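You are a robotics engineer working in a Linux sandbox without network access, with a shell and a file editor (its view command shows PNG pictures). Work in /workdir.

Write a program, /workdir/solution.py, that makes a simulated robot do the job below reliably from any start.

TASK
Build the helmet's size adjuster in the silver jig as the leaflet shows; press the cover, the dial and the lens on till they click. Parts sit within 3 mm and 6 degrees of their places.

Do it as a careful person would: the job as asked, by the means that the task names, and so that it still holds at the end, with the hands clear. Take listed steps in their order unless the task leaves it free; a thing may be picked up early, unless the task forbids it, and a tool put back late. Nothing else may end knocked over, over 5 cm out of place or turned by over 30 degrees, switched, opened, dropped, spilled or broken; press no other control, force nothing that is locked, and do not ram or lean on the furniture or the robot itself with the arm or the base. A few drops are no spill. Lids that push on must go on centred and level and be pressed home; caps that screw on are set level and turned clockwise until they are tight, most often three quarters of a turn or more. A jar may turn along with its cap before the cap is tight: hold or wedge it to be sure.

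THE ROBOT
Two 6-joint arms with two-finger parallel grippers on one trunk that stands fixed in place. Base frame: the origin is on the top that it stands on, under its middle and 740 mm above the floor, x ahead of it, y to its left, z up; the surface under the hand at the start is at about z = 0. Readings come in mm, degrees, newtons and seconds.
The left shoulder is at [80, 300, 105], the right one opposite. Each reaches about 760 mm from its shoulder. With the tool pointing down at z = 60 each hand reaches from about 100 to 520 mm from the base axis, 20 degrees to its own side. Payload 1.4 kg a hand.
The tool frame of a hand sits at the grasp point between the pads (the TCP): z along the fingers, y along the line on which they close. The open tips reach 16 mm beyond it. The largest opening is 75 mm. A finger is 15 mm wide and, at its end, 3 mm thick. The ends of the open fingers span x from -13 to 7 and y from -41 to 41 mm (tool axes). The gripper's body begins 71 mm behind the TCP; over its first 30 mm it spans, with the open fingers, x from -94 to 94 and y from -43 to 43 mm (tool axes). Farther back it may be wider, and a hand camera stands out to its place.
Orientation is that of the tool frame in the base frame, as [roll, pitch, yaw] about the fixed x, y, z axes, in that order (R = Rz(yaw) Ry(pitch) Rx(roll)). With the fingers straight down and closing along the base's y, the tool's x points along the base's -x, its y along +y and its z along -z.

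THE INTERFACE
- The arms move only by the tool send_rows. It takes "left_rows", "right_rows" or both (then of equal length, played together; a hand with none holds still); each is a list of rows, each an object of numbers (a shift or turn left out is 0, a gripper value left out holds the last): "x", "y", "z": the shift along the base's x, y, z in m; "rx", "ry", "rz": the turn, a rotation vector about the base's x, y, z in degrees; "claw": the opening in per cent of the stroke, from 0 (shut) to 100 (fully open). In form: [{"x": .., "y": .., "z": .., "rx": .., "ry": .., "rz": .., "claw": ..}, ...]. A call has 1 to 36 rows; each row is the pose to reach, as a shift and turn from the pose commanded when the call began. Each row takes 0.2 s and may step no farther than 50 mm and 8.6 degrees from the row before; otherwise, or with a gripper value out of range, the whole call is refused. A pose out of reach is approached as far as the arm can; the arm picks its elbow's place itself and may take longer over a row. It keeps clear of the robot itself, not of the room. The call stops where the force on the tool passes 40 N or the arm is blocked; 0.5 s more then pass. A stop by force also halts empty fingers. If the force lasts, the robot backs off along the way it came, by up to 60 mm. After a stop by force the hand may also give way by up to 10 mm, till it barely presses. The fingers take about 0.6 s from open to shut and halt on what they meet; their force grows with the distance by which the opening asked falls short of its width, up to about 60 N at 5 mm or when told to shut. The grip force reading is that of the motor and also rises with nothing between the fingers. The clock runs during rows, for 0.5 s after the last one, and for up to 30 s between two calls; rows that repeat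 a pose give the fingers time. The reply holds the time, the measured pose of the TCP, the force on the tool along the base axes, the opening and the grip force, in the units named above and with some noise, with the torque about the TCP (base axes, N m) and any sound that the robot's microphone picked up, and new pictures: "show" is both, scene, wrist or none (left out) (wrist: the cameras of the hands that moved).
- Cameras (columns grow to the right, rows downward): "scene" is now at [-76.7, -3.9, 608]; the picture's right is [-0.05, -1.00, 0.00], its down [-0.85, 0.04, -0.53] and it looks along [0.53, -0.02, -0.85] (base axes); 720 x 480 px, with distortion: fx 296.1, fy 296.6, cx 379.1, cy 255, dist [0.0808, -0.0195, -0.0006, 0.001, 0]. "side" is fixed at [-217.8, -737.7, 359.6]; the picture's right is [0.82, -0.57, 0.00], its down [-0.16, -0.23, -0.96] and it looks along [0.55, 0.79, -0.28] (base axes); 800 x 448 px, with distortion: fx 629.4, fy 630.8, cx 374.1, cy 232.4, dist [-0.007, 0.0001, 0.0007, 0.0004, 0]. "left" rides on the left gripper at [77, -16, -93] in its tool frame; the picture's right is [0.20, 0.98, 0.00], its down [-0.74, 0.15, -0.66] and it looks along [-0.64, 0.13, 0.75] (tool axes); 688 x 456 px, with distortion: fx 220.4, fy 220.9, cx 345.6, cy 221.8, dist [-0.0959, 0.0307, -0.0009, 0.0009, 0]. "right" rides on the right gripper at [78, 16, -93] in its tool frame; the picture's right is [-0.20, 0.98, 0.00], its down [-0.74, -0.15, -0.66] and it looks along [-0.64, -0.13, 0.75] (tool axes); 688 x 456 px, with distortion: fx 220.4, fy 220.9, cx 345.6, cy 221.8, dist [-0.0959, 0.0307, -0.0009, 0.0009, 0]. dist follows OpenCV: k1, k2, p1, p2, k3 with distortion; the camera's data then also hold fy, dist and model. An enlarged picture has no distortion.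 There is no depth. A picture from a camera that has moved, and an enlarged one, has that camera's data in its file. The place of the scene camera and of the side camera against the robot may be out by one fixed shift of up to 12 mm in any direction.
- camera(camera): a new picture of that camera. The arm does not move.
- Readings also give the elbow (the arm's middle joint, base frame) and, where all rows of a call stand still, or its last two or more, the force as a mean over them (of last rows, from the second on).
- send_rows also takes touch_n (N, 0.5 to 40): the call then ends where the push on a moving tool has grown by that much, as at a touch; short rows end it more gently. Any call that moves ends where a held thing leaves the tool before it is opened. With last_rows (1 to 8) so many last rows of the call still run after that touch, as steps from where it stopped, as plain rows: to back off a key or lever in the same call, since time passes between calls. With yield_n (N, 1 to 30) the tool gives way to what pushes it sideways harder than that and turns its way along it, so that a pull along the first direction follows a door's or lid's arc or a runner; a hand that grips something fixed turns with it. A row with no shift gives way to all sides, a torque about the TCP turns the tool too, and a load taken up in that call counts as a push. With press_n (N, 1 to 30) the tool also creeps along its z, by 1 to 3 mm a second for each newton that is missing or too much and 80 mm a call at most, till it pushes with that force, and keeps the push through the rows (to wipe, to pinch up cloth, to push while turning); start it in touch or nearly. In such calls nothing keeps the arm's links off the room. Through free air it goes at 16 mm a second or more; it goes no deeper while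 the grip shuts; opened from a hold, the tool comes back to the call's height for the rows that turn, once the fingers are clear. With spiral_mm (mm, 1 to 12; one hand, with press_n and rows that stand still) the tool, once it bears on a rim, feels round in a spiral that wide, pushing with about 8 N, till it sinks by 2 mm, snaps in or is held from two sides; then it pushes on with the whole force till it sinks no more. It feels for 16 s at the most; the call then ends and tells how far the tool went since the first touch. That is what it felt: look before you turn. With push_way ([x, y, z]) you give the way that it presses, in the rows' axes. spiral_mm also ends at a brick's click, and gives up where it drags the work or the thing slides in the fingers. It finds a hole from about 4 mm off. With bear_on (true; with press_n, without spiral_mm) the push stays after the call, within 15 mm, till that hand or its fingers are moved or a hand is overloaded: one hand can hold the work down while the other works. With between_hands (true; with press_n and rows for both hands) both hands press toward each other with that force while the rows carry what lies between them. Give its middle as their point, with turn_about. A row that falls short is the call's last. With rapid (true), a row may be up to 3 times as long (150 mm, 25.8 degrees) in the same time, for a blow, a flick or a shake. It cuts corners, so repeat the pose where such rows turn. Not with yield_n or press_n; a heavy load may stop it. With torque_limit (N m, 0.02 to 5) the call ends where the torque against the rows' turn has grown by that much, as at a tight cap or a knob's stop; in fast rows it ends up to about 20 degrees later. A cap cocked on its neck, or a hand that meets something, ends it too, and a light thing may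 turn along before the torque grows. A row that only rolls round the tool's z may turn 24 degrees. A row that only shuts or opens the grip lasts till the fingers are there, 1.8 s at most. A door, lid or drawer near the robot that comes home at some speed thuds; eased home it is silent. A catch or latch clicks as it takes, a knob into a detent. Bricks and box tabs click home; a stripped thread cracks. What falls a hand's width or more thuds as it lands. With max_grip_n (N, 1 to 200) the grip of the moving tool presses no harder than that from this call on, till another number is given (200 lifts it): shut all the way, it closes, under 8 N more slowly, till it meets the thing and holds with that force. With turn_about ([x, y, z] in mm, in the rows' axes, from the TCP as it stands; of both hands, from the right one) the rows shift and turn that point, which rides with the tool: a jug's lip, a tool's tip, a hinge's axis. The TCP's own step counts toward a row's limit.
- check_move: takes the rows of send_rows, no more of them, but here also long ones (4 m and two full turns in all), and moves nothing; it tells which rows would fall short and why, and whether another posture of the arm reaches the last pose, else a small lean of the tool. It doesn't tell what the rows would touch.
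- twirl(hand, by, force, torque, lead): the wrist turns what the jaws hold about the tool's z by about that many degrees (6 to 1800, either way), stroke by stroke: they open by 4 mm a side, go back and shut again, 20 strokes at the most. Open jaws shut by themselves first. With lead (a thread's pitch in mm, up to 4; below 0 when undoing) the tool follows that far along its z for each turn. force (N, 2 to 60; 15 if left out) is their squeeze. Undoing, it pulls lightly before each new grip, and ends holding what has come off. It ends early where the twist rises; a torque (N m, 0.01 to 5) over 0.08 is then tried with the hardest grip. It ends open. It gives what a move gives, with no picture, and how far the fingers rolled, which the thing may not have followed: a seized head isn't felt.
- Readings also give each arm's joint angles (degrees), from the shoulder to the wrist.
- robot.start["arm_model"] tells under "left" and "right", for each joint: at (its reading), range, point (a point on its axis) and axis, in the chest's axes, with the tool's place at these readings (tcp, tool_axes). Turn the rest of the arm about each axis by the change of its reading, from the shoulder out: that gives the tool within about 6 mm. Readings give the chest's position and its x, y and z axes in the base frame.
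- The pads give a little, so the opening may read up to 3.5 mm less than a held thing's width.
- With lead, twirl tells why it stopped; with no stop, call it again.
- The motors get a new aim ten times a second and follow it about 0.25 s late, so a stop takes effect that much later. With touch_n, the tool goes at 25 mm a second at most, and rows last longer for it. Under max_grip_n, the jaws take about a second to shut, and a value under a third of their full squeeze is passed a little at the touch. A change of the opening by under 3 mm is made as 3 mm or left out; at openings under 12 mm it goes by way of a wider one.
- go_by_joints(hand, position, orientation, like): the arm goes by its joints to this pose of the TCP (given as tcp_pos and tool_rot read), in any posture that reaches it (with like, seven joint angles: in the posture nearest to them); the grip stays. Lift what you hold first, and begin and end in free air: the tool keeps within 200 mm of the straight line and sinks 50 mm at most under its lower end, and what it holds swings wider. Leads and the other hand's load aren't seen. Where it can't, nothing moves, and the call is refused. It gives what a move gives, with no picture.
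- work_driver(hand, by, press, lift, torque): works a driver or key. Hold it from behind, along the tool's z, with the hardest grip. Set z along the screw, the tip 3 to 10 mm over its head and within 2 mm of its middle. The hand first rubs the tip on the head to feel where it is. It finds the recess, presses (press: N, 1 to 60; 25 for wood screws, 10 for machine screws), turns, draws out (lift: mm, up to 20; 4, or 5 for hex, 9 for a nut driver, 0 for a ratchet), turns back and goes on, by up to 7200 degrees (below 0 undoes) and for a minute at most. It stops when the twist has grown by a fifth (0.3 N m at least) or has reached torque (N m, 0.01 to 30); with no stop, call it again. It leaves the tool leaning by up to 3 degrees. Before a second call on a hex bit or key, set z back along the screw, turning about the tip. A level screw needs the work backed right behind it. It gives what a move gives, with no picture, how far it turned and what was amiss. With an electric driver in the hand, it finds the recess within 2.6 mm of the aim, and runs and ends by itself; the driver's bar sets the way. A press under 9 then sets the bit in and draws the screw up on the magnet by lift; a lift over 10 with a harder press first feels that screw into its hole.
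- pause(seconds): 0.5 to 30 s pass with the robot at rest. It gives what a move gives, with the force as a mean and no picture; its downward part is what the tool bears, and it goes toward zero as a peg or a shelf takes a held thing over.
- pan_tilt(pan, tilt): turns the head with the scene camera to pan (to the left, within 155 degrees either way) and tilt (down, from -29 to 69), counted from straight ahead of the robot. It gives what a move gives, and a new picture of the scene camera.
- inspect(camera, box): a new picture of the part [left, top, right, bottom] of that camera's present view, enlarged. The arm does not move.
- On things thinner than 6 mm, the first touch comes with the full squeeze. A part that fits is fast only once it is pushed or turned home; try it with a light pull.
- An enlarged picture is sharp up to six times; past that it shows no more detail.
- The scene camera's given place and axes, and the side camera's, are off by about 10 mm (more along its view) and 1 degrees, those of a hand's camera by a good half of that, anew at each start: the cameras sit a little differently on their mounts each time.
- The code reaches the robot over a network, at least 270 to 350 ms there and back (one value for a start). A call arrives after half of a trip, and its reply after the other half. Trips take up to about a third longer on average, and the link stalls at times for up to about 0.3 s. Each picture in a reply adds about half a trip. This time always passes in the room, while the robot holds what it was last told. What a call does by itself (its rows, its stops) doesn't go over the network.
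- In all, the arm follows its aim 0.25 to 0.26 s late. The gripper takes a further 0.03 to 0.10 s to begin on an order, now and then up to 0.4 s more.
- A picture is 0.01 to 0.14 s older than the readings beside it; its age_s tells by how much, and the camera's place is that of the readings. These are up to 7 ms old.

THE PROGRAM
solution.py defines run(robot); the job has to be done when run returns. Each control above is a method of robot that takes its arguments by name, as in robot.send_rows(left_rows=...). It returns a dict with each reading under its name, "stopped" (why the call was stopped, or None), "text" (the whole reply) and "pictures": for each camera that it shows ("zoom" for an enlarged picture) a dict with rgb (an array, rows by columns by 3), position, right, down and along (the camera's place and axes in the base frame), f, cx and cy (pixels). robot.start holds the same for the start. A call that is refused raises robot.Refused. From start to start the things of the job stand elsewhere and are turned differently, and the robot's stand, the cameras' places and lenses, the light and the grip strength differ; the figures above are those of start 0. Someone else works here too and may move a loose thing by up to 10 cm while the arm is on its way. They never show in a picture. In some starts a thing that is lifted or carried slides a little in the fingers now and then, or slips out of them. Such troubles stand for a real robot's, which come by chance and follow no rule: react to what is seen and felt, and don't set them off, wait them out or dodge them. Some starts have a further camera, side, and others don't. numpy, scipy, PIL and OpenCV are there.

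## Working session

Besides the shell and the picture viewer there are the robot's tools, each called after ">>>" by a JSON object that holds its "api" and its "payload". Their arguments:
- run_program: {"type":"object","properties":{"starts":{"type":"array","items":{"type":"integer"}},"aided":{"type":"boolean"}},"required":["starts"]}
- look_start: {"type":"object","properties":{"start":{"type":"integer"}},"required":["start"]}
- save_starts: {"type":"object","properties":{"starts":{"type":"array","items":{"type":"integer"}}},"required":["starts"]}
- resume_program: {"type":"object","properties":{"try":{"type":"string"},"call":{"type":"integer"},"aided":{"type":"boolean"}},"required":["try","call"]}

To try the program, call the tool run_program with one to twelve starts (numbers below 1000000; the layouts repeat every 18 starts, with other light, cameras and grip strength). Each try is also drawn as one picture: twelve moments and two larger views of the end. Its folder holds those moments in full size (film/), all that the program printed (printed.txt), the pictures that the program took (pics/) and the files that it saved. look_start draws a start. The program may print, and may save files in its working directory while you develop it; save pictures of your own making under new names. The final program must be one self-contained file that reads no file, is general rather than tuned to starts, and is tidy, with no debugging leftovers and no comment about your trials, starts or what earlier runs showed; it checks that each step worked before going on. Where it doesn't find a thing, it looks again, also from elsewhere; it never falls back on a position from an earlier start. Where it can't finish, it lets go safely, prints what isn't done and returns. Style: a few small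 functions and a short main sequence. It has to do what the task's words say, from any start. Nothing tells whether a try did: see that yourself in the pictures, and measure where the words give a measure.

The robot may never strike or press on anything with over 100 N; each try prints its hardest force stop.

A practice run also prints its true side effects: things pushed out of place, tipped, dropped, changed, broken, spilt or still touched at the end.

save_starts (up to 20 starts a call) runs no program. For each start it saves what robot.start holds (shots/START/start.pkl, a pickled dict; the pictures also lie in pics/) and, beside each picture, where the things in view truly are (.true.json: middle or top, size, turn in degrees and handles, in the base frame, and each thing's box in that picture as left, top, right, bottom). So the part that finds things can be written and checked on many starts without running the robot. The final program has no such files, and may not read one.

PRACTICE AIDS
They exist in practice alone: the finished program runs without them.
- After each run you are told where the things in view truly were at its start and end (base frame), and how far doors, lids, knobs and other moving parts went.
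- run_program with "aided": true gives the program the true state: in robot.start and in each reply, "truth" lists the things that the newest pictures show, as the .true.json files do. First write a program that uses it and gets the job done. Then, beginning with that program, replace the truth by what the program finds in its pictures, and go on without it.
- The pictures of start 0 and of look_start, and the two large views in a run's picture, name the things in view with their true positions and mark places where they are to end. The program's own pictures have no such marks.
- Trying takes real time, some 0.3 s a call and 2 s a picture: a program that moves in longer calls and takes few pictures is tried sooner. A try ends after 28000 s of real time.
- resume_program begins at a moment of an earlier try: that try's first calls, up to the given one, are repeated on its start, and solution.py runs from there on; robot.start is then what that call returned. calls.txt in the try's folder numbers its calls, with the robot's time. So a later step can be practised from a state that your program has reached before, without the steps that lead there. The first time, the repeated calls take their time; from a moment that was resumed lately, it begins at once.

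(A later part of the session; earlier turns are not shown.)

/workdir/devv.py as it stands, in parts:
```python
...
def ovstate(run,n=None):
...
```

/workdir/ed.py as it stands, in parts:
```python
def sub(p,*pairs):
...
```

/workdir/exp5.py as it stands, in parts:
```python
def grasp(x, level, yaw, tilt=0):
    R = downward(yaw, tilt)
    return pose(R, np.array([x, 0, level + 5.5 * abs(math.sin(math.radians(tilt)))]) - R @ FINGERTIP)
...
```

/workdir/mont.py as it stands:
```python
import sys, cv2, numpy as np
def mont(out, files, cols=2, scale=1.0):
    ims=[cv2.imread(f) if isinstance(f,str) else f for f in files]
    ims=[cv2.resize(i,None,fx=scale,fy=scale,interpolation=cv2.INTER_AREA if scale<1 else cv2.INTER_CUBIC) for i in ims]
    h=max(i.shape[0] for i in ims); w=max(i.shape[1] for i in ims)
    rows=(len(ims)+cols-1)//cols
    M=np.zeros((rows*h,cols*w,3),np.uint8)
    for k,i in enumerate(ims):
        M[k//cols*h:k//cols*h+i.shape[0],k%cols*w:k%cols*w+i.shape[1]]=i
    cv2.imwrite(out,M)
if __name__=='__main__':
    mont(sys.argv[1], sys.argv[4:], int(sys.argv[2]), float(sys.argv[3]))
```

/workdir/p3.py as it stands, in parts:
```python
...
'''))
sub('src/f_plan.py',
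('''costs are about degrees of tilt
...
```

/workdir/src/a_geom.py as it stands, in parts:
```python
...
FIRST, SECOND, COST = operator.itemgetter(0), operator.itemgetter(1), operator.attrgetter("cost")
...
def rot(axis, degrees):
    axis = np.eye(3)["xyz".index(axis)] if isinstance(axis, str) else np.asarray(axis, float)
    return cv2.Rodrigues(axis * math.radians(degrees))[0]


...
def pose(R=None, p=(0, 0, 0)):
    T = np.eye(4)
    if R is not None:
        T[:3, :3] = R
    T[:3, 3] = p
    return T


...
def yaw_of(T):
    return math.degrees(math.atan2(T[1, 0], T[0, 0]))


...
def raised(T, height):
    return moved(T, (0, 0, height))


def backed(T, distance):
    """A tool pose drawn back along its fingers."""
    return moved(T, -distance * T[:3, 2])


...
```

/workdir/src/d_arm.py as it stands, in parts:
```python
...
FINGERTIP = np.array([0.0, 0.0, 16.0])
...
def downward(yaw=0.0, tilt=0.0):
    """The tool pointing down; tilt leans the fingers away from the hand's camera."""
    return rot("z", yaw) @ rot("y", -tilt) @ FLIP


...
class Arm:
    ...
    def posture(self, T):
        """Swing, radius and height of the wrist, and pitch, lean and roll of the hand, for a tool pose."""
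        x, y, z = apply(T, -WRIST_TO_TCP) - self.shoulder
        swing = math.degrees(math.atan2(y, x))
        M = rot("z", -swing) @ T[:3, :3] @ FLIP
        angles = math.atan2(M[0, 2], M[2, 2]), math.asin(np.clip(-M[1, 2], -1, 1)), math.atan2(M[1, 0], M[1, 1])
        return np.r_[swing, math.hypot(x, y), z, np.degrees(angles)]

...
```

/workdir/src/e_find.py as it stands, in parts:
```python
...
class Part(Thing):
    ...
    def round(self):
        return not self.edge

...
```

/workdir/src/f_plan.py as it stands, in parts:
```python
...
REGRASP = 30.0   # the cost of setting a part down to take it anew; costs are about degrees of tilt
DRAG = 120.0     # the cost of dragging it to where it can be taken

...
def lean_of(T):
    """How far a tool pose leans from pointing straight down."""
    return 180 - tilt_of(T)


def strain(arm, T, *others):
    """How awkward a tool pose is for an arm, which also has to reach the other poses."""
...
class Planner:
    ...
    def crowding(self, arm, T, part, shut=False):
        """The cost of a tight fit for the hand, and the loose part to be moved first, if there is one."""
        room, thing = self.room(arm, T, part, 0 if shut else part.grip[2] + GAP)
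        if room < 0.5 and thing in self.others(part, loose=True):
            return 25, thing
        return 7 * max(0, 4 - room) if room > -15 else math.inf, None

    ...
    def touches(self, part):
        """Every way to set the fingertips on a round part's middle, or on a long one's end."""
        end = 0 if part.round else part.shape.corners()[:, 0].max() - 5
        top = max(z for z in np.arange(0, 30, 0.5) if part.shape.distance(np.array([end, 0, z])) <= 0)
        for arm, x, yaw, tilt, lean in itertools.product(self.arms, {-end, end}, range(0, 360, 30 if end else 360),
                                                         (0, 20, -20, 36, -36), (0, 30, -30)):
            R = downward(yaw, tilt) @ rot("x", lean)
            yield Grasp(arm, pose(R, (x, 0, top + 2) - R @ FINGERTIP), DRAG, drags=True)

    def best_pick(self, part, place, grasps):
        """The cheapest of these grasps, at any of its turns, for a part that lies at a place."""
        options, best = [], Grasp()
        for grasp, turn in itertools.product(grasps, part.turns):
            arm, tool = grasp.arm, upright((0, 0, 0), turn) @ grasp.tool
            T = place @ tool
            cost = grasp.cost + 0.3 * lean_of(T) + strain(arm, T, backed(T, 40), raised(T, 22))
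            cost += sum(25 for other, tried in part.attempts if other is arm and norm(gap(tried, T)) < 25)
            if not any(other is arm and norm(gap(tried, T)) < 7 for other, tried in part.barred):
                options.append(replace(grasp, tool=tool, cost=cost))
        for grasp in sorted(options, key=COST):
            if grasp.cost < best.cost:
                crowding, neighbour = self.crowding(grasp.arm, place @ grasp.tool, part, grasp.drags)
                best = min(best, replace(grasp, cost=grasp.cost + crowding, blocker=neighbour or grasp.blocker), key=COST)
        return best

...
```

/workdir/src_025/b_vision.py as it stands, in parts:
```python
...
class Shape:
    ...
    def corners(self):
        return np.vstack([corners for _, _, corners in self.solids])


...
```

View /workdir/runs/028_start209/film.png

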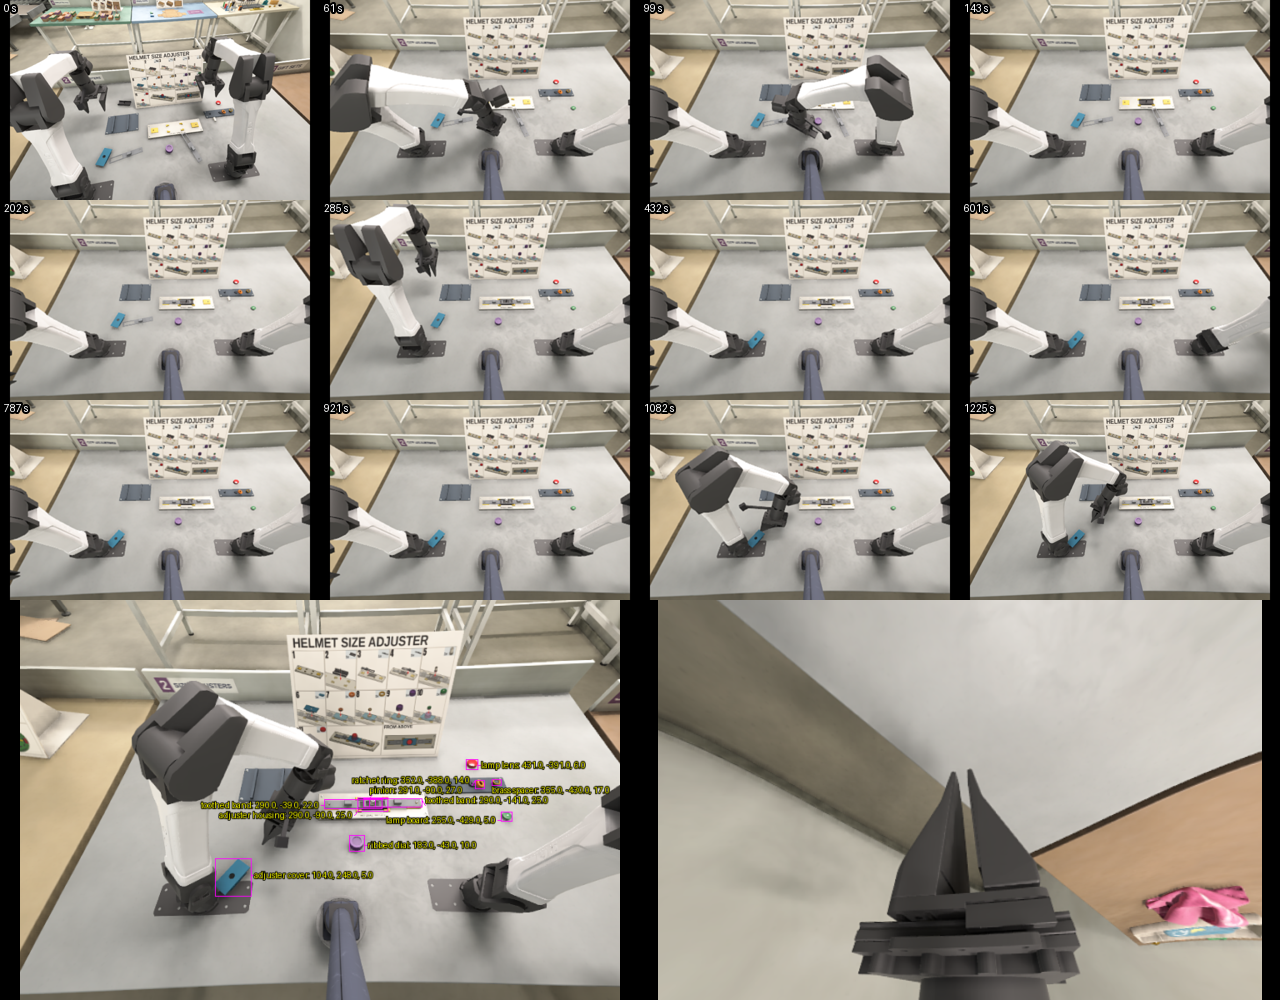

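```bash
cd /workdir && cat build.py && cat src/devlog.py && cat devv.py && cat src/e_find.py
```

```text
import glob,sys,re
dev='final' not in sys.argv
s=''.join(open(f).read() for f in sorted(glob.glob('/workdir/src/[a-g]_*.py')))
if dev: s+=open('/workdir/src/devlog.py').read()
else: s=''.join(l for l in s.splitlines(True) if not l.rstrip().endswith('#DEV'))
if 'resume' in sys.argv:
    i=sys.argv.index('resume'); s+='RESUME=(%r,%s); STEPS=%s\n'%(sorted(glob.glob('/workdir/runs/%s*'%sys.argv[i+1]))[-1],sys.argv[i+2],sys.argv[i+3])
compile(s,'solution.py','exec'); open('/workdir/solution.py','w').write(s); print(len(s.splitlines()),'lines', 'dev' if dev else 'final')


# ==== DEV
import pickle, time, json, os
np.set_printoptions(precision=1, suppress=True, linewidth=200, floatmode='fixed')
COUNT = [0]
def log(*a):
    with open('log.txt', 'a') as f: print(*a, file=f)
def keep(view, tag, items, **kw):
    COUNT[0] += 1; n = COUNT[0]; os.makedirs('ov', exist_ok=True)
    rgb = np.clip(view.rgb, 0, 255).astype(np.uint8)
    flat = lambda s: s.__dict__
    pickle.dump(dict(png=cv2.imencode('.png', rgb)[1], f=view.f, cx=view.centre[0], cy=view.centre[1], T=view.T, tag=tag,
                     screens=[(flat(s), T, g) for s, T, g in view.screens], **kw), open('ov/%03d.pkl' % n, 'wb'))
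    im = rgb[:, :, ::-1].copy()
    for shape, T in items:
        p, t = view.visible(shape, T)
        if len(p) == 0: continue
        best = view.match(apply(T, p), t @ T[:3, :3].T, 1.0)[3]
        for u, b in zip(view.project(apply(T, p))[0], best):
            cv2.circle(im, tuple(int(round(x)) for x in u), 1, (0, 255, 0) if b > .4 else (0, 0, 255), -1)
    cv2.putText(im, '%d %s' % (n, tag), (5, 20), 0, .6, (0, 255, 255), 2)
    cv2.imwrite('ov/%03d.jpg' % n, im)
    return n
def log_fit(tag, view, shape, expected, seen, share):
    n = keep(view, '%s %.2f' % (tag, share), [(shape, seen)], expected=expected, seen=seen, shape=shape.__dict__)
    log('  #%d %s %.2f' % (n, tag, share), gap(expected, seen), 'at', seen[:3, 3], 'tilt %.0f' % tilt_of(seen))
def log_search(bench, view):
    n = keep(view, 'search', [(t.shape, t.pose) for t in bench.things if t.clarity > 0])
    log('  #%d search' % n, '; '.join('%s %.1f' % (t.name, t.clarity) + (' (%.0f,%.0f,%.0f t%.0f)' % (*t.pose[:3, 3], tilt_of(t.pose)) if t.clarity else '') for t in bench.things if t.clarity < 99))
def log_scout(view, part, known, clarity, T):
    n = keep(view, 'scout %s %.1f' % (part.name, clarity), [(t.shape, t.pose) for t in known] + ([] if T is None else [(part.shape, T)]))
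    log('  #%d scout' % n, part.name, '%.1f' % clarity, None if T is None else (T[:3, 3], round(tilt_of(T))))
def log_plan(bench, part, grasp):
    T = part.pose @ grasp.tool; arm = grasp.arm
    log('  plan', part.name, arm.side, 'DRAG' * grasp.drags, 'cost %.0f tilt %.0f lean %.0f x %.0f' % (grasp.cost, lean_of(grasp.tool), lean_of(T), apply(grasp.tool, FINGERTIP)[0]), 'room %.1f' % bench.planner.room(arm, T, part, 0 if grasp.drags else part.grip[2] + GAP)[0], arm.posture(T))
def log_arm(arm, tag, off=None):
    r = arm.reply
    log('    ', tag, '' if off is None else off, 'F', r[arm.side + '_ft_force'], 'open', arm.opening(), *[l[:200] for l in r['text'].split('\n') if not l.startswith(('left', 'right', 'chest', 'head', 'clock', 'stops so'))])

RESUME = None
class Counted:
    """counts calls"""
    def __init__(s, r): s.r, s.n, s.start, s.Refused, s.last = r, 0, r.start, r.Refused, {}
    def __getattr__(s, k):
        f = getattr(s.r, k)
        def g(*a, **kw):
            out = f(*a, **kw); s.n += 1
            if k == 'send_rows':
                side = 'left' if 'left_rows' in kw else 'right'; rows = kw[side + '_rows']; r = rows[-1]
                step = np.array([1000 * r['x'], 1000 * r['y'], 1000 * r['z'], r['rx'], r['ry'], r['rz']])
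                now = pose(Rotation.from_euler('xyz', out[side + '_tool_rot'], degrees=True).as_matrix(), out[side + '_tcp_pos'])
                went = gap(s.last[side], now) if side in s.last else step * 0
                s.last[side] = now
                with open('trace.txt', 'a') as t: print(s.n, side[0], len(rows), 'ask', step, 'went', went, 'at', now[:3, 3], 'F', out[side + '_ft_force'], 'M', out[side + '_wrist_torque'], 'J', out[side + '_joint angles'], 'op', out[side + '_opening'], {a: b for a, b in kw.items() if 'rows' not in a} or '', file=t)
            extra = [l[:160] for l in out.get('text', '').split('\n') if l.startswith('heard') or 'stopped' in l and 'None' not in l]
            if out.get('stopped') or extra: log('      ! call', s.n, k, out.get('stopped'), extra)
            return out
        return g
def snapshot(bench, part):
    robot = bench.arms[0].robot
    strip = lambda r: {k: v for k, v in r.items() if k != 'pictures'}
    st = dict(things={t.name: {k: getattr(t, k) for k in ('pose', 'clarity', 'misses', 'fitted') if hasattr(t, k)} for t in bench.things},
              arms=[dict(reply=strip(a.reply), error=a.error, oriented=a.oriented, mount=a.mount) for a in bench.arms],
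              bench={k: getattr(bench, k) for k in ('scene_error',)}, n=robot.n)
    os.makedirs('ov', exist_ok=True)
    if not os.path.exists('ov/start.pkl'): pickle.dump(bench.start_ if hasattr(bench, 'start_') else dict(robot.start), open('ov/start.pkl', 'wb'))
    pickle.dump(st, open('ov/state%04d.pkl' % robot.n, 'wb')); log('  snapshot call', robot.n)
def resume(robot):
    folder, n = RESUME
    st = pickle.load(open('%s/ov/state%04d.pkl' % (folder, n), 'rb'))
    robot.start = pickle.load(open(folder + '/ov/start.pkl', 'rb')); robot.n = n
    bench = Bench(robot)
    for t in bench.things: t.__dict__.update(st['things'][t.name])
    for a, d in zip(bench.arms, st['arms']): a.__dict__.update(d)
    bench.__dict__.update(st['bench'])
    for part in bench.loose()[:STEPS]:
        log('==', part.name)
        try: fit_part(bench, part)
        except Trouble as t: return print('Stopped', t)
import pickle,sys,time,inspect,glob,json,os
for _f in sorted(glob.glob('/workdir/src/[a-g]_*.py')): exec(compile(open(_f).read(),_f,'exec'))
from mont import mont
np.set_printoptions(precision=2, suppress=True, linewidth=200)
def campose(p):
    R=np.c_[p['right'], p['down'], p['along']]
    return pose(Rotation.from_matrix(R).as_matrix(), p['position'])
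def readpose(r, side):
    return pose(Rotation.from_euler("xyz", r[side + "_tool_rot"], degrees=True).as_matrix(), r[side + "_tcp_pos"])
def undist(p,f=None):
    if 'dist' not in p: return p
    K=np.array([[p['f'],0,p['cx']],[0,p['fy'],p['cy']],[0,0,1]])
    K2=K.copy(); K2[1,1]=K2[0,0]
    return dict(p,rgb=cv2.undistort(p['rgb'],K,np.array(p['dist']),None,K2))
def draw(view, items, scale=1, crop=None, gain=1, text=''):
    im=cv2.resize(np.clip(view.rgb[:,:,::-1].astype(np.float32)*gain,0,255).astype(np.uint8),None,fx=scale,fy=scale,interpolation=cv2.INTER_CUBIC)
    allp=[]
    for shape,T in items:
        p,t=view.visible(shape,T)
        if len(p)==0: continue
        px=view.project(apply(T,p))[0]
        best=view.match(apply(T,p),t@T[:3,:3].T,1.0)[3]
        allp.append(px)
        for u,b in zip(px,best):
            c=tuple(int(round(x)) for x in (u+.5)*scale-.5)
            cv2.circle(im,c,1 if scale>=1 else 0,(0,255,0) if b>.4 else (0,0,255),-1)
    if crop and allp:
        a=np.vstack(allp)*scale; lo=np.maximum(a.min(0)-crop,0).astype(int); hi=(a.max(0)+crop).astype(int)
        im=im[lo[1]:hi[1],lo[0]:hi[0]].copy()
    if text: cv2.putText(im,text,(5,20),0,.6,(0,255,255),2)
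    return im
def flat_dims(fn):
    d={}
    for k,p in inspect.signature(fn).parameters.items():
        if isinstance(p.default,tuple):
            for i,v in enumerate(p.default): d['%s.%d'%(k,i)]=v
        else: d[k]=p.default
    return d
def builder_of(fn):
    def b(d):
        kw={}
        for k,v in d.items():
            if '.' in k: kw[k.split('.')[0]]=kw.get(k.split('.')[0],())+(v,)
            else: kw[k]=v
        return fn(**kw)
    return b
def bundle(fn, free, views, poses, doubt, spreads=(3,2,1.5,1.5,1,1,1,1), pd=1.0, priors=None, d=None):
    """views[i] (a view or list) sees shape at poses[i]; refines dims."""
    builder=builder_of(fn); d=dict(flat_dims(fn),**(d or {})); d0=dict(d); poses=list(poses); priors=list(poses) if priors is None else priors; n=len(free)
    for sp in spreads:
      for it in range(2):
        s=builder(d); alt=[]
        for k in free:
            e=dict(d); e[k]+=1e-3; alt.append(builder(e))
        N=n+6*len(views); H=np.zeros((N,N)); b=np.zeros(N); sh=[]
        for j,k in enumerate(free): H[j,j]+=1/pd**2; b[j]+=(d0[k]-d[k])/pd**2
        for i,(vs,T) in enumerate(zip(views,poses)):
          sl=slice(n+6*i,n+6*i+6); S=np.diag(1/np.square(doubt,dtype=float)); H[sl,sl]+=S; b[sl]+=S@gap(T,priors[i])
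          for v in (vs if isinstance(vs,list) else [vs]):
            eye=apply(inv(T),v.T[:3,3]); P,Tn=s.outline(eye)
            keep=np.flatnonzero(v.contains(v.project(apply(T,P))[0]))
            for o,pl,g in [(s,T,-.08)]+v.screens:
                keep=keep[~o.hides(apply(inv(pl)@T,P[keep]),apply(inv(pl),v.T[:3,3]),g)]
            if len(keep)<5: sh.append(0); continue
            arms=P[keep]@T[:3,:3].T
            off,w,slope,best=v.match(arms+T[:3,3],Tn[keep]@T[:3,:3].T,sp); w=w/sp**2
            J=np.zeros((len(keep),n+6))
            for j,a in enumerate(alt):
                Q=a.outline(eye)[0]
                if Q.shape==P.shape: J[:,j]=(((Q-P)[keep]/1e-3@T[:3,:3].T)*slope).sum(1)
            J[:,n:]=np.c_[slope,np.radians(np.cross(arms,slope))]
            ix=np.r_[np.arange(n),np.arange(n+6*i,n+6*i+6)]
            H[np.ix_(ix,ix)]+=J.T@(J*w[:,None]); b[ix]+=J.T@(w*off); sh.append(best.mean())
        x=np.linalg.solve(H,b)
        for j,k in enumerate(free): d[k]+=x[j]
        poses=[moved(T,x[n+6*i:n+6*i+6]) for i,T in enumerate(poses)]
    sd=np.sqrt(np.diag(np.linalg.inv(H)))
    print('  '.join('%s=%.2f(%.2f)'%(k,d[k],sd[j]) for j,k in enumerate(free))); print('share',np.array(sh))
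    return d,poses
def load(run):
    return pickle.load(open(sorted(glob.glob('/workdir/runs/%s*'%run))[-1]+'/pics.pkl','rb'))
def view_of(p):
    v=View(p,p['T'])
    if 'tool' in p: v.screens=[(finger_shape(p['opening']),p['tool'],.7)]
    return v
def rectify(v, T, xr, yr, s, z=0, gain=1):
    K = np.array([[v.f,0,v.centre[0]],[0,v.f,v.centre[1]],[0,0,1]])
    M = (inv(v.T) @ T)[:3]
    A = np.array([[1/s,0,xr[0]],[0,-1/s,yr[1]],[0,0,z],[0,0,1]])
    im = cv2.warpPerspective(np.clip(v.rgb[:,:,::-1]*float(gain),0,255).astype(np.uint8), K@M@A, (int((xr[1]-xr[0])*s), int((yr[1]-yr[0])*s)), flags=cv2.INTER_CUBIC|cv2.WARP_INVERSE_MAP)
    for x in range(int(xr[0]//10*10), int(xr[1])+1, 10):
        u=int((x-xr[0])*s); cv2.putText(im,str(x),(u-8,12),0,.35,(0,255,255),1)
        for y in range(int(yr[0]//10*10), int(yr[1])+1, 10):
            cv2.circle(im,(u,int((yr[1]-y)*s)),1,(0,0,255),-1)
    for y in range(int(yr[0]//10*10), int(yr[1])+1, 10):
        cv2.putText(im,str(y),(2,int((yr[1]-y)*s)+4),0,.35,(0,255,255),1)
    return im
JIGXY={0:(340,-40),1:(340,10),12:(340,10),15:(340,10),2:(340,60),3:(340,60),5:(340,60),7:(340,60),4:(240,10),10:(240,10),6:(290,110),8:(340,-40),9:(340,-40),17:(340,-40),11:(290,-90),13:(240,-90),14:(340,-140),16:(290,10)}
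NAMES={'adjuster housing':'housing','toothed band':'band','pinion':'pinion','ratchet ring':'ring','brass spacer':'spacer','lamp board':'board','adjuster cover':'cover','ribbed dial':'dial','lamp lens':'lens','leaflet':'leaflet'}
def truths(start):
    things={}
    for cam in ('scene','left','right','side'):
        f='/workdir/shots/%d/pics/000_%s.true.json'%(start%18,cam)
        if os.path.exists(f):
            for t in json.load(open(f))['things']: things[(t['name'],tuple(t['centre']))]=dict(t,name=NAMES[t['name']])
    return list(things.values())
def pano(k,tag='p'):
    p=pickle.load(open('/workdir/panos/%d%s.pkl'%(k,tag),'rb')); p['rgb']=p['rgb'].astype(np.float32)
    return View(p,p['T'])
def tpano(k,tag='p'):
    v=pano(k,tag); v.T=pickle.load(open('/workdir/panos/true.pkl','rb'))[k]; return v

class FakeRobot:
    def __init__(s,k): s.start=pickle.load(open('/workdir/shots/%d/start.pkl'%k,'rb'))
def fakearm(k,side,tag='p'):
    a=Arm(FakeRobot(k),side)
    if tag=='p':
        T=a.tool([110*a.sign,280,200,0,0,0]); a.reply=dict(a.reply); a.reply[side+'_tcp_pos']=T[:3,3]; a.reply[side+'_tool_rot']=Rotation.from_matrix(T[:3,:3]).as_euler('xyz',degrees=True)
    return a
def log_search(*a): pass
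log=log_fit=log_arm=log_plan=log_search
def ovview(run,n):
    d=pickle.load(open('%s/ov/%03d.pkl'%(sorted(glob.glob('/workdir/runs/%s*'%run))[-1],n),'rb'))
    def shp(x):
        s=Shape(); s.__dict__.update(x); return s
    v=View(dict(rgb=cv2.imdecode(d['png'],1),f=d['f'],cx=d['cx'],cy=d['cy']),d['T'],[(shp(s),T,g) for s,T,g in d['screens']])
    if 'shape' in d: d['shape']=shp(d['shape'])
    return v,d
def ovstate(run,n=None):
    folder=sorted(glob.glob('/workdir/runs/%s*'%run))[-1]
    f=sorted(glob.glob(folder+'/ov/state*.pkl'))[-1] if n is None else '%s/ov/state%04d.pkl'%(folder,n)
    st=pickle.load(open(f,'rb')); r=FakeRobot(0); r.start=pickle.load(open(folder+'/ov/start.pkl','rb')); r.pan_tilt=lambda **k:None
    b=Bench(r)
    for t in b.things: t.__dict__.update(st['things'][t.name])
    for a,d in zip(b.arms,st['arms']): a.__dict__.update(d)
    b.__dict__.update(st['bench'])
    return b


# ---------------------------------------------------------------- finding things in a picture of the bench

LEANING = LEVEL + tuple(rot(rot("z", a)[0], 22) for a in range(0, 360, 45))
PROPPED = (tuple(rot("y", pitch) for pitch in (0, 6, -6, 12, -12, 17, -17))
           + tuple(rot("y", pitch) @ rot("x", roll) for pitch in (0, 8, -8) for roll in (22, -22, 48, -48)))
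TOPPLED = LEVEL + tuple(rot("z", a) @ rot("y", LYING) for a in range(0, 360, 15))


@dataclass(eq=False)
class Thing:
    name: str
    shape: Shape
    colour: tuple = None  # least and greatest hue, saturation and brightness, against the bench top
    edge: float = 0.0     # it shows a straight edge at least this long (0: it is round)
    rests: tuple = LEVEL  # the ways in which it may lie
    pose: np.ndarray = None
    clarity: float = 0.0  # how well it showed there; from 1 on there is little doubt
    misses: list = field(default_factory=list)  # places where a closer look didn't find it

    def distance(self, points):
        return self.shape.distance(apply(inv(self.pose), points))

    def missed_at(self, T):
        return sum(norm(T[:2, 3] - place[:2]) < 15 for place in self.misses)

    def apart(self, A, B, eye):
        """How far its middle at one pose seems, to an eye, to lie from its middle at another."""
        middle = self.shape.corners().mean(axis=0)
        return norm(np.cross(unit(apply(A, middle) - eye), apply(B, middle) - eye))

    def extent(self, T, margin):
        return around(apply(T, self.shape.corners()), margin)


class Search:
    """Finds things in a view, one after the other; the edges of those found no longer count for the rest."""

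    def __init__(self, view, masks):
        self.view, self.masks = view, masks
        self.claimed = np.zeros(view.rgb.shape[:2], np.uint8)
        grid = np.mgrid[:view.size[0]:12, :view.size[1]:12].reshape(2, -1).T
        bench = grid[self.in_range(view.on_level(grid, 0))]
        white = np.median(view.rgb[bench[:, 1], bench[:, 0]], axis=0)
        self.hsv = cv2.cvtColor(cv2.GaussianBlur(np.float32(view.rgb / white), (0, 0), 1), cv2.COLOR_RGB2HSV)
        self.scale = view.f / np.median(view.project(view.on_level(bench, 0))[1][:, 2])
        grey = np.uint8(np.clip(view.rgb.mean(axis=2) / white.mean() * 160, 0, 255))
        self.segments = cv2.createLineSegmentDetector(cv2.LSD_REFINE_STD, 0.8, 0.6, 0.8).detect(grey)[0]

    def in_sight(self, points):
        eye = self.view.T[:3, 3]
        return ~np.any([shape.hides(apply(inv(T), points + (0, 0, 6)), apply(inv(T), eye), grow)
                        for shape, T, grow in self.masks], axis=0)

    def in_range(self, points):
        return (points[:, 0] > -30) & (points[:, 0] < 670) & (np.abs(points[:, 1]) < 600) & self.in_sight(points)

    def at(self, image, pixels):
        u, v = np.clip(pixels, 0, self.view.size - 1).astype(int).T
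        return image[v, u]

    def claim(self, thing):
        points = apply(thing.pose, self.view.visible(thing.shape, thing.pose)[0])
        for pixel in self.view.project(points)[0].astype(int):
            cv2.circle(self.claimed, pixel, 3, 1, -1)
        for _, _, corners in thing.shape.solids:
            hull = cv2.convexHull(np.int32(self.view.project(apply(thing.pose, corners))[0]))
            cv2.polylines(self.claimed, [hull], True, 1, 5)
        rows, columns = np.nonzero(self.claimed)
        self.view.maps[:, rows // 2 + MAP_BORDER, columns // 2 + MAP_BORDER] = 0

    def likeness(self, thing):
        """For each pixel, the share of its surroundings that has the thing's colour, or else has edges."""
        if thing.colour is None:
            image = cv2.resize(self.view.maps.max(axis=0)[MAP_BORDER:-MAP_BORDER, MAP_BORDER:-MAP_BORDER],
                               self.view.size)
        else:
            hue, low, high = self.hsv[..., 0], *np.reshape(thing.colour, (3, 2)).T
            image = ((hue - low[0]) % 360 <= high[0] - low[0]) & cv2.inRange(self.hsv[..., 1:], low[1:], high[1:]) > 0
        return cv2.GaussianBlur(np.float32(image), (0, 0), 6 * self.scale)

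    def spot_guesses(self, thing, likeness):
        spots = likeness - cv2.blur(likeness, (int(60 * self.scale),) * 2)
        peaks = np.argwhere((spots == cv2.dilate(spots, np.ones((15, 15), np.uint8))) & (spots > 0.04))[:, ::-1]
        peaks = peaks[self.in_range(self.view.on_level(peaks, 5))]
        for pixel in peaks[np.argsort(-self.at(spots, peaks))[:8 if thing.colour else 50]]:
            for R in thing.rests:
                yield pixel, R

    def edge_guesses(self, thing):
        for ends in np.reshape(self.segments, (-1, 2, 2)):
            a, b = self.view.on_level(ends, 5)
            if norm(a - b) < thing.edge or not self.in_range((a + b)[None] / 2)[0]:
                continue
            if self.at(self.claimed, np.linspace(*ends, 10)).mean() > 0.7:
                continue
            nx, ny, nz = np.cross(*self.view.rays(ends))
            for R, sense in itertools.product(thing.rests, (-1, 1)):
                swing = math.acos(np.clip(-nz * R[2, 0] / R[0, 0] / math.hypot(nx, ny), -1, 1))
                yield ends.mean(axis=0), rot("z", math.degrees(math.atan2(ny, nx) + sense * swing)) @ R

    def set_down(self, shape, T, supports):
        """T moved along the line of sight to the lowest place where the shape sinks into nothing."""
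        sight, points = T[:3, 3] - self.view.T[:3, 3], apply(T, np.r_[shape.points[::3], shape.points[::3] + (0, 0, 2)])
        lifts = np.arange(0, 30, 0.5) - apply(T, shape.corners())[:, 2].min()
        near = [thing for thing in supports if thing.distance(points).min() < 30]
        for step in np.outer(lifts, sight / sight[2]):
            if all(thing.distance(points + step).min() > -1 for thing in near):
                break
        return moved(T, step)

    def find(self, thing, supports):
        """The poses at which the picture seems to show a thing, each with how clearly it does; the best first."""
        view, shape, likeness = self.view, thing.shape, self.likeness(thing)
        middle, corners = shape.points.mean(axis=0), shape.corners()

        def weighed(T, within):
            T, evidence = view.slide(shape, T, within)
            centre = apply(T, middle[None])
            tint = min(1, self.at(likeness, view.project(centre)[0])[0] / 0.15) if thing.colour else 1
            facing = min(1, T[:3, 2] @ unit(view.T[:3, 3] - centre[0]) / 0.5) if thing.edge else 1
            odds = (1 if tilt_of(T) < 18 else 0.9) * 0.7 ** thing.missed_at(T)
            return evidence * tint * facing * odds * self.in_range(centre)[0], T

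        rough, reach = [], np.abs(corners).max() - thing.edge / 2 + 5 if thing.edge else 6 + 0.6 * corners.max()
        for pixel, R in self.edge_guesses(thing) if thing.edge else self.spot_guesses(thing, likeness):
            T = pose(R, view.on_level(pixel, (R @ middle)[2] - (corners @ R[2]).min())[0] - R @ middle)
            rough.append(weighed(T, reach))
        fits, tried = [], []
        for _, T in sorted(rough, key=FIRST, reverse=True):
            if len(tried) < 12 and all(norm(gap(T, other)) > 4 for other in tried):
                tried.append(T)
                tilt, rise = (5, 8) if thing.rests is PROPPED else (0.3, 0.5) if tilt_of(T) < 1 else (4, 2)
                for rise, spreads in (rise, (4, 3, 2)), (1, (2, 1.5, 1, 1)):
                    T = view.slide(shape, self.set_down(shape, lying(T) if toppled(T) else T, supports), 4)[0]
                    T, share = fit(shape, [view], T, (4, 4, rise, tilt, tilt, 5), spreads)
                if getattr(self, 'verbose', 0): print(thing.name, T[:3, 3], round(yaw_of(T)), round(tilt_of(T)), round(share, 2), round(weighed(T, 0)[0], 1), self.in_sight(apply(T, corners)).mean())  #DEV
                if share > 0.4:
                    shown = self.in_sight(apply(T, corners)).mean()
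                    fits.append((weighed(T, 0)[0] * share * shown ** 2 / (1.15 * math.sqrt(corners.max())), T))
        found, eye = [], view.T[:3, 3]
        for clarity, T in sorted(fits, key=FIRST, reverse=True):
            if clarity > 0.35 and all(thing.apart(T, B, eye) > 10 or toppled(T) != toppled(B) for _, B in found):
                found.append((clarity, T))
        return found


@dataclass(eq=False)
class Part(Thing):
    detail: Shape = None     # its shape for close looks
    profile: Shape = None    # the same, when it lies on its side
    seat: np.ndarray = None  # its place in the jig
    turns: tuple = (0,)      # the turns that leave it looking the same
    grip: tuple = None       # where the fingertips take it (x, z), and its width there
    offsets: tuple = ()      # other places along it where they can take it, to set it down anew
    entry: float = 0.0       # this high above its seat it begins to go in
    onto: str = None         # the part that centres it
    push: tuple = None       # for pressing it till it clicks: the fingers' opening, and the level that they bear on
    fitted: bool = False
    attempts: list = field(default_factory=list)  # arm and tool pose of each pick that hasn't succeeded
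    barred: list = field(default_factory=list)    # the same, for picks to which there was no way

    @property
    def round(self):
        return not self.edge

    def looks(self, T):
        return self.profile if self.profile and toppled(T) else self.detail


def fixtures():
    return [Thing("robot", stand_shape(), pose=np.eye(4), clarity=math.inf),
            Thing("leaflet", leaflet_shape(), edge=150),
            Thing("jig", jig_shape(), edge=100),
            Thing("rail tray", rail_tray_shape(), (200, 228, 0.11, 0.3, 0.3, 0.85), edge=60),
            Thing("peg tray", peg_tray_shape(), (200, 228, 0.11, 0.3, 0.2, 0.85), edge=60)]


def parts():
    """The parts, in the leaflet's order."""
    def part(name, detail, colour, seat, grip, entry, turns=tuple(range(0, 360, 15)), shape=None, **more):
        return Part(name, shape or detail, colour, detail=detail, seat=upright(seat[:3], seat[3]), turns=turns,
                    grip=grip, entry=entry, **more)

    return [
        part("housing", housing_shape(), (0, 360, 0, 0.15, 0, 0.56), (0, 0, 12, 0), (0, 3, 32.2), 6,
             turns=(0, 180), edge=25, offsets=(-30, 30)),
        part("left band", band_shape(), None, (-50.4, 0, 14.7, 0), (-13.4, 6, 12.1), 10.2,
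             turns=(0,), rests=PROPPED, edge=40),
        part("right band", band_shape(), None, (50.4, 0, 17.3, 180), (-13.4, 6, 12.1), 7.6,
             turns=(0,), rests=PROPPED, edge=40),
        part("pinion", pinion_shape(), None, (0, 0, 14.5, 0), (0, 11, 11.7), 23.5,
             shape=sketch(3, (6.7, 0.8, 7.6), (5.7, 7.6, 23.2)), rests=TOPPLED, onto="housing",
             profile=pinion_shape(bore=2.84, root=5.85, tip=7.14, gear=(0.4, 7.6))),
        part("cover", cover_shape(), (190, 210, 0.22, 1, 0.4, 2), (0, 0, 15.9, 0), (0, 3.5, 38.8), 14.5,
             turns=(0, 180), edge=25, offsets=(-30, 30), onto="pinion", push=(21, 9.8)),
        part("ratchet ring", ring_shape(), (14, 35, 0.35, 1, 0.4, 2), (0, 0, 25.85, 0), (0, 1.8, 24.4), 12,
             shape=sketch(6.6, (11.6, 0.5, 6.8)), rests=LEANING, onto="pinion"),
        part("spacer", spacer_shape(), (33, 52, 0.35, 1, 0.3, 1.5), (0, 0, 32.85, 0), (0, 1, 19), 5,
             rests=LEANING, onto="pinion"),
        part("dial", dial_shape(), (262, 292, 0.14, 1, 0.3, 2), (0, 0, 26.9, 0), (0, 7, 36), 11,
             onto="ratchet ring", push=(0, 15)),
        part("lamp board", board_shape(), (115, 155, 0.13, 1, 0.3, 2), (0, 0, 41.8, 0), (0, 5, 20.8), 4.2,
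             onto="dial"),
        part("lens", lens_shape(), (345, 372, 0.4, 1, 0.4, 2), (0, 0, 45.9, 0), (0, 2.5, 29), 6.7,
             onto="dial", push=(0, 12))]
```

```bash
cd /workdir && cat > t46.py <<'E'
from devv import *
b=ovstate('028_start209',305)
part=[p for p in b.parts if p.name=='cover'][0]
print(part.pose[:3,3], yaw_of(part.pose))
pl=b.planner
for end in (33,22,15,0):
  out=[]
  for arm,x,yaw,tilt,lean in itertools.product(b.arms,{-end,end},range(0,360,30),(0,20,-20,36,-36,50,-50),(0,30,-30,50,-50)):
    R=downward(yaw,tilt)@rot('x',lean)
    tool=pose(R,(x,0,9.8+2)-R@FINGERTIP); T=part.pose@tool
    s=strain(arm,T,backed(T,40),raised(T,22))
    if s<math.inf:
        c=pl.crowding(arm,T,part,True)[0]
        if c<math.inf: out.append((s+c+.3*lean_of(T),arm.side,x,yaw,tilt,lean,round(c),arm.posture(T).round()))
  out.sort(key=FIRST)
  print(end,len(out))
  for o in [o for o in out if o[1]=='left'][:4]+[o for o in out if o[1]=='right'][:3]: print('  ',o)
E
python t46.py
```

```text
[100.22 248.85  -0.85] 145.43363111792218
33 69
   (np.float64(16.70604378998234), 'left', -33, 120, -20, 30, 0, array([-48., 229.,  39.,  35.,  -8., -43.]))
   (np.float64(17.20679887968336), 'left', -33, 240, -20, -30, 0, array([-30., 223.,  39.,  36.,   2.,  50.]))
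   (np.float64(18.36165291784263), 'left', -33, 90, -20, 30, 0, array([-66., 218.,  40.,  35.,  -1., -54.]))
   (np.float64(35.395864623703325), 'left', -33, 240, 0, -30, 0, array([-42., 198.,  64.,  28.,  11.,  70.]))
   (np.float64(13.77185686023357), 'right', -33, 240, 0, -30, 0, array([ 73., 491.,  64., -22.,  20., -51.]))
   (np.float64(14.576255605051685), 'right', -33, 240, 20, -30, 0, array([ 78., 454.,  70., -35.,   4., -48.]))
   (np.float64(14.74205718439407), 'right', -33, 270, 20, -30, 0, array([ 74., 489.,  69., -28.,  23., -19.]))
22 62
   (np.float64(35.240770670071356), 'left', -22, 240, -20, -30, 0, array([-29., 212.,  39.,  36.,   2.,  50.]))
   (np.float64(45.32970794322509), 'left', -22, 90, -20, 30, 0, array([-67., 209.,  40.,  35.,  -2., -52.]))
   (np.float64(80.43341474757631), 'left', -22, 120, -20, 30, 49, array([-49., 218.,  39.,  35.,  -8., -43.]))
   (np.float64(114.65144990234273), 'left', -22, 120, -36, 30, 94, array([-55., 242.,   8.,  45.,  -4., -32.]))
   (np.float64(13.862694254508906), 'right', -22, 240, 0, -30, 0, array([ 74., 494.,  64., -23.,  20., -52.]))
   (np.float64(14.683039324268766), 'right', -22, 240, 20, -30, 0, array([ 79., 458.,  70., -35.,   4., -49.]))
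   (np.float64(14.836767862662711), 'right', -22, 270, 20, -30, 0, array([ 75., 492.,  69., -28.,  22., -20.]))
15 56
   (np.float64(125.54296966510171), 'left', -15, 210, -36, -30, 96, array([-43., 236.,   8.,  45.,   4.,  30.]))
   (np.float64(126.91966938853383), 'left', -15, 120, -36, 30, 94, array([-55., 236.,   8.,  45.,  -4., -31.]))
   (np.float64(135.09147481778086), 'left', -15, 210, -20, -50, 87, array([-59., 239.,   2.,  51.,  15.,  52.]))
   (np.float64(172.78866502954423), 'left', -15, 150, -50, 0, 126, array([-59., 245., -10.,  50.,   4.,  -4.]))
   (np.float64(13.922560413683781), 'right', -15, 240, 0, -30, 0, array([ 75., 496.,  64., -23.,  19., -53.]))
   (np.float64(14.753085407288246), 'right', -15, 240, 20, -30, 0, array([ 80., 461.,  70., -35.,   3., -50.]))
   (np.float64(14.89904169985524), 'right', -15, 270, 20, -30, 0, array([ 76., 495.,  69., -29.,  22., -21.]))
0 25
   (np.float64(18.87624936102167), 'right', 0, 210, 0, -50, 0, array([ 80., 414.,  24., -49.,   5., -87.]))
   (np.float64(19.40604422776415), 'right', 0, 240, 0, -50, 0, array([ 72., 464.,  23., -41.,  32., -59.]))
   (np.float64(20.257885957629778), 'right', 0, 270, 0, -50, 0, array([ 70., 538.,  23., -17.,  48., -23.]))
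```

```bash
cd /workdir && cat ed.py && python - <<'E'
from ed import sub
sub('src/f_plan.py',
('''        """Every way to set the fingertips on a round part's middle, or on a long one's end."""
        end = 0 if part.round else part.shape.corners()[:, 0].max() - 5
''','''        """Every way to set the fingertips on a round part's middle, or over an end of a long one's foot."""
        end = 0 if part.round else max(x for x, _, z in part.shape.corners() if z < 1) - 5
'''),
('DRAG = 120.0 ','DRAG = 150.0 '),
('''                best = min(best, replace(grasp, cost=grasp.cost + crowding, blocker=neighbour or grasp.blocker), key=COST)
''','''                grasp = replace(grasp, cost=grasp.cost + crowding, blocker=neighbour or grasp.blocker)
                best = min(best, grasp, key=COST)
'''))
E
python build.py resume 025_start209 209 1
```

```text
def sub(p,*pairs):
    s=open(p).read()
    for a,b in pairs:
        if isinstance(a,tuple):
            i=s.index(a[0]); j=s.index(a[1],i) if a[1] else len(s); s=s[:i]+b+s[j:]
        else:
            assert s.count(a)==1,(p,a,s.count(a)); s=s.replace(a,b)
    open(p,'w').write(s)
1830 lines dev
```

>>> {"api": "resume_program", "payload": {"try": "025_start209", "call": 209}}

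```text
start 209: the program ran to its end; ended at 992 s after 557 calls; force stops 0; side effects: none; picture: runs/029_start209/film.png
truly, at the start (base frame, mm): adjuster housing middle [519.0, 191.0, 13.0], turned -102.0 degrees; toothed band middle [181.0, -150.0, 14.0], turned 19.0 degrees; toothed band middle [189.0, 159.0, 7.0], turned 101.0 degrees; pinion middle [313.0, -322.0, 7.0], turned -85.0 degrees; ratchet ring middle [352.0, -388.0, 14.0], turned -86.0 degrees; brass spacer middle [355.0, -430.0, 17.0], turned -90.0 degrees; lamp board middle [255.0, -429.0, 5.0], turned 113.0 degrees; adjuster cover middle [195.0, 256.0, 5.0], turned 160.0 degrees; ribbed dial middle [183.0, -43.0, 10.0], turned -114.0 degrees; lamp lens middle [431.0, -391.0, 6.0], turned 166.0 degrees; leaflet middle [559.0, -90.0, 133.0], turned -90.0 degrees
truly, at the end (base frame, mm): adjuster housing middle [290.0, -90.0, 25.0], turned -90.0 degrees; toothed band middle [290.0, -39.0, 22.0], turned -90.0 degrees; toothed band middle [290.0, -141.0, 25.0], turned 91.0 degrees; pinion middle [291.0, -90.0, 27.0], turned -150.0 degrees; ratchet ring middle [352.0, -388.0, 14.0], turned -86.0 degrees; brass spacer middle [355.0, -430.0, 17.0], turned -90.0 degrees; lamp board middle [255.0, -429.0, 5.0], turned 113.0 degrees; adjuster cover middle [95.0, 253.0, 5.0], turned 146.0 degrees; ribbed dial middle [183.0, -43.0, 10.0], turned -114.0 degrees; lamp lens middle [431.0, -391.0, 6.0], turned 166.0 degrees
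Trying again, as the cover isn't where it seemed to be.
Trying again, as the cover didn't follow the fingers.
Trying again, as the cover didn't follow the fingers.
Trying again, as the cover didn't follow the fingers.
Trying again, as the cover didn't follow the fingers.
Trying again, as the cover is out of reach.
Trying again, as the cover is out of reach.
Trying again, as the cover is out of reach.
Trying again, as the cover is out of reach.
Trying again, as the cover is out of reach.
Trying again, as the cover is out of reach.
Trying again, as the cover is out of reach.
Trying again, as the cover is out of reach.
Trying again, as the cover is out of reach.
Stopped the cover could not be fitted
```

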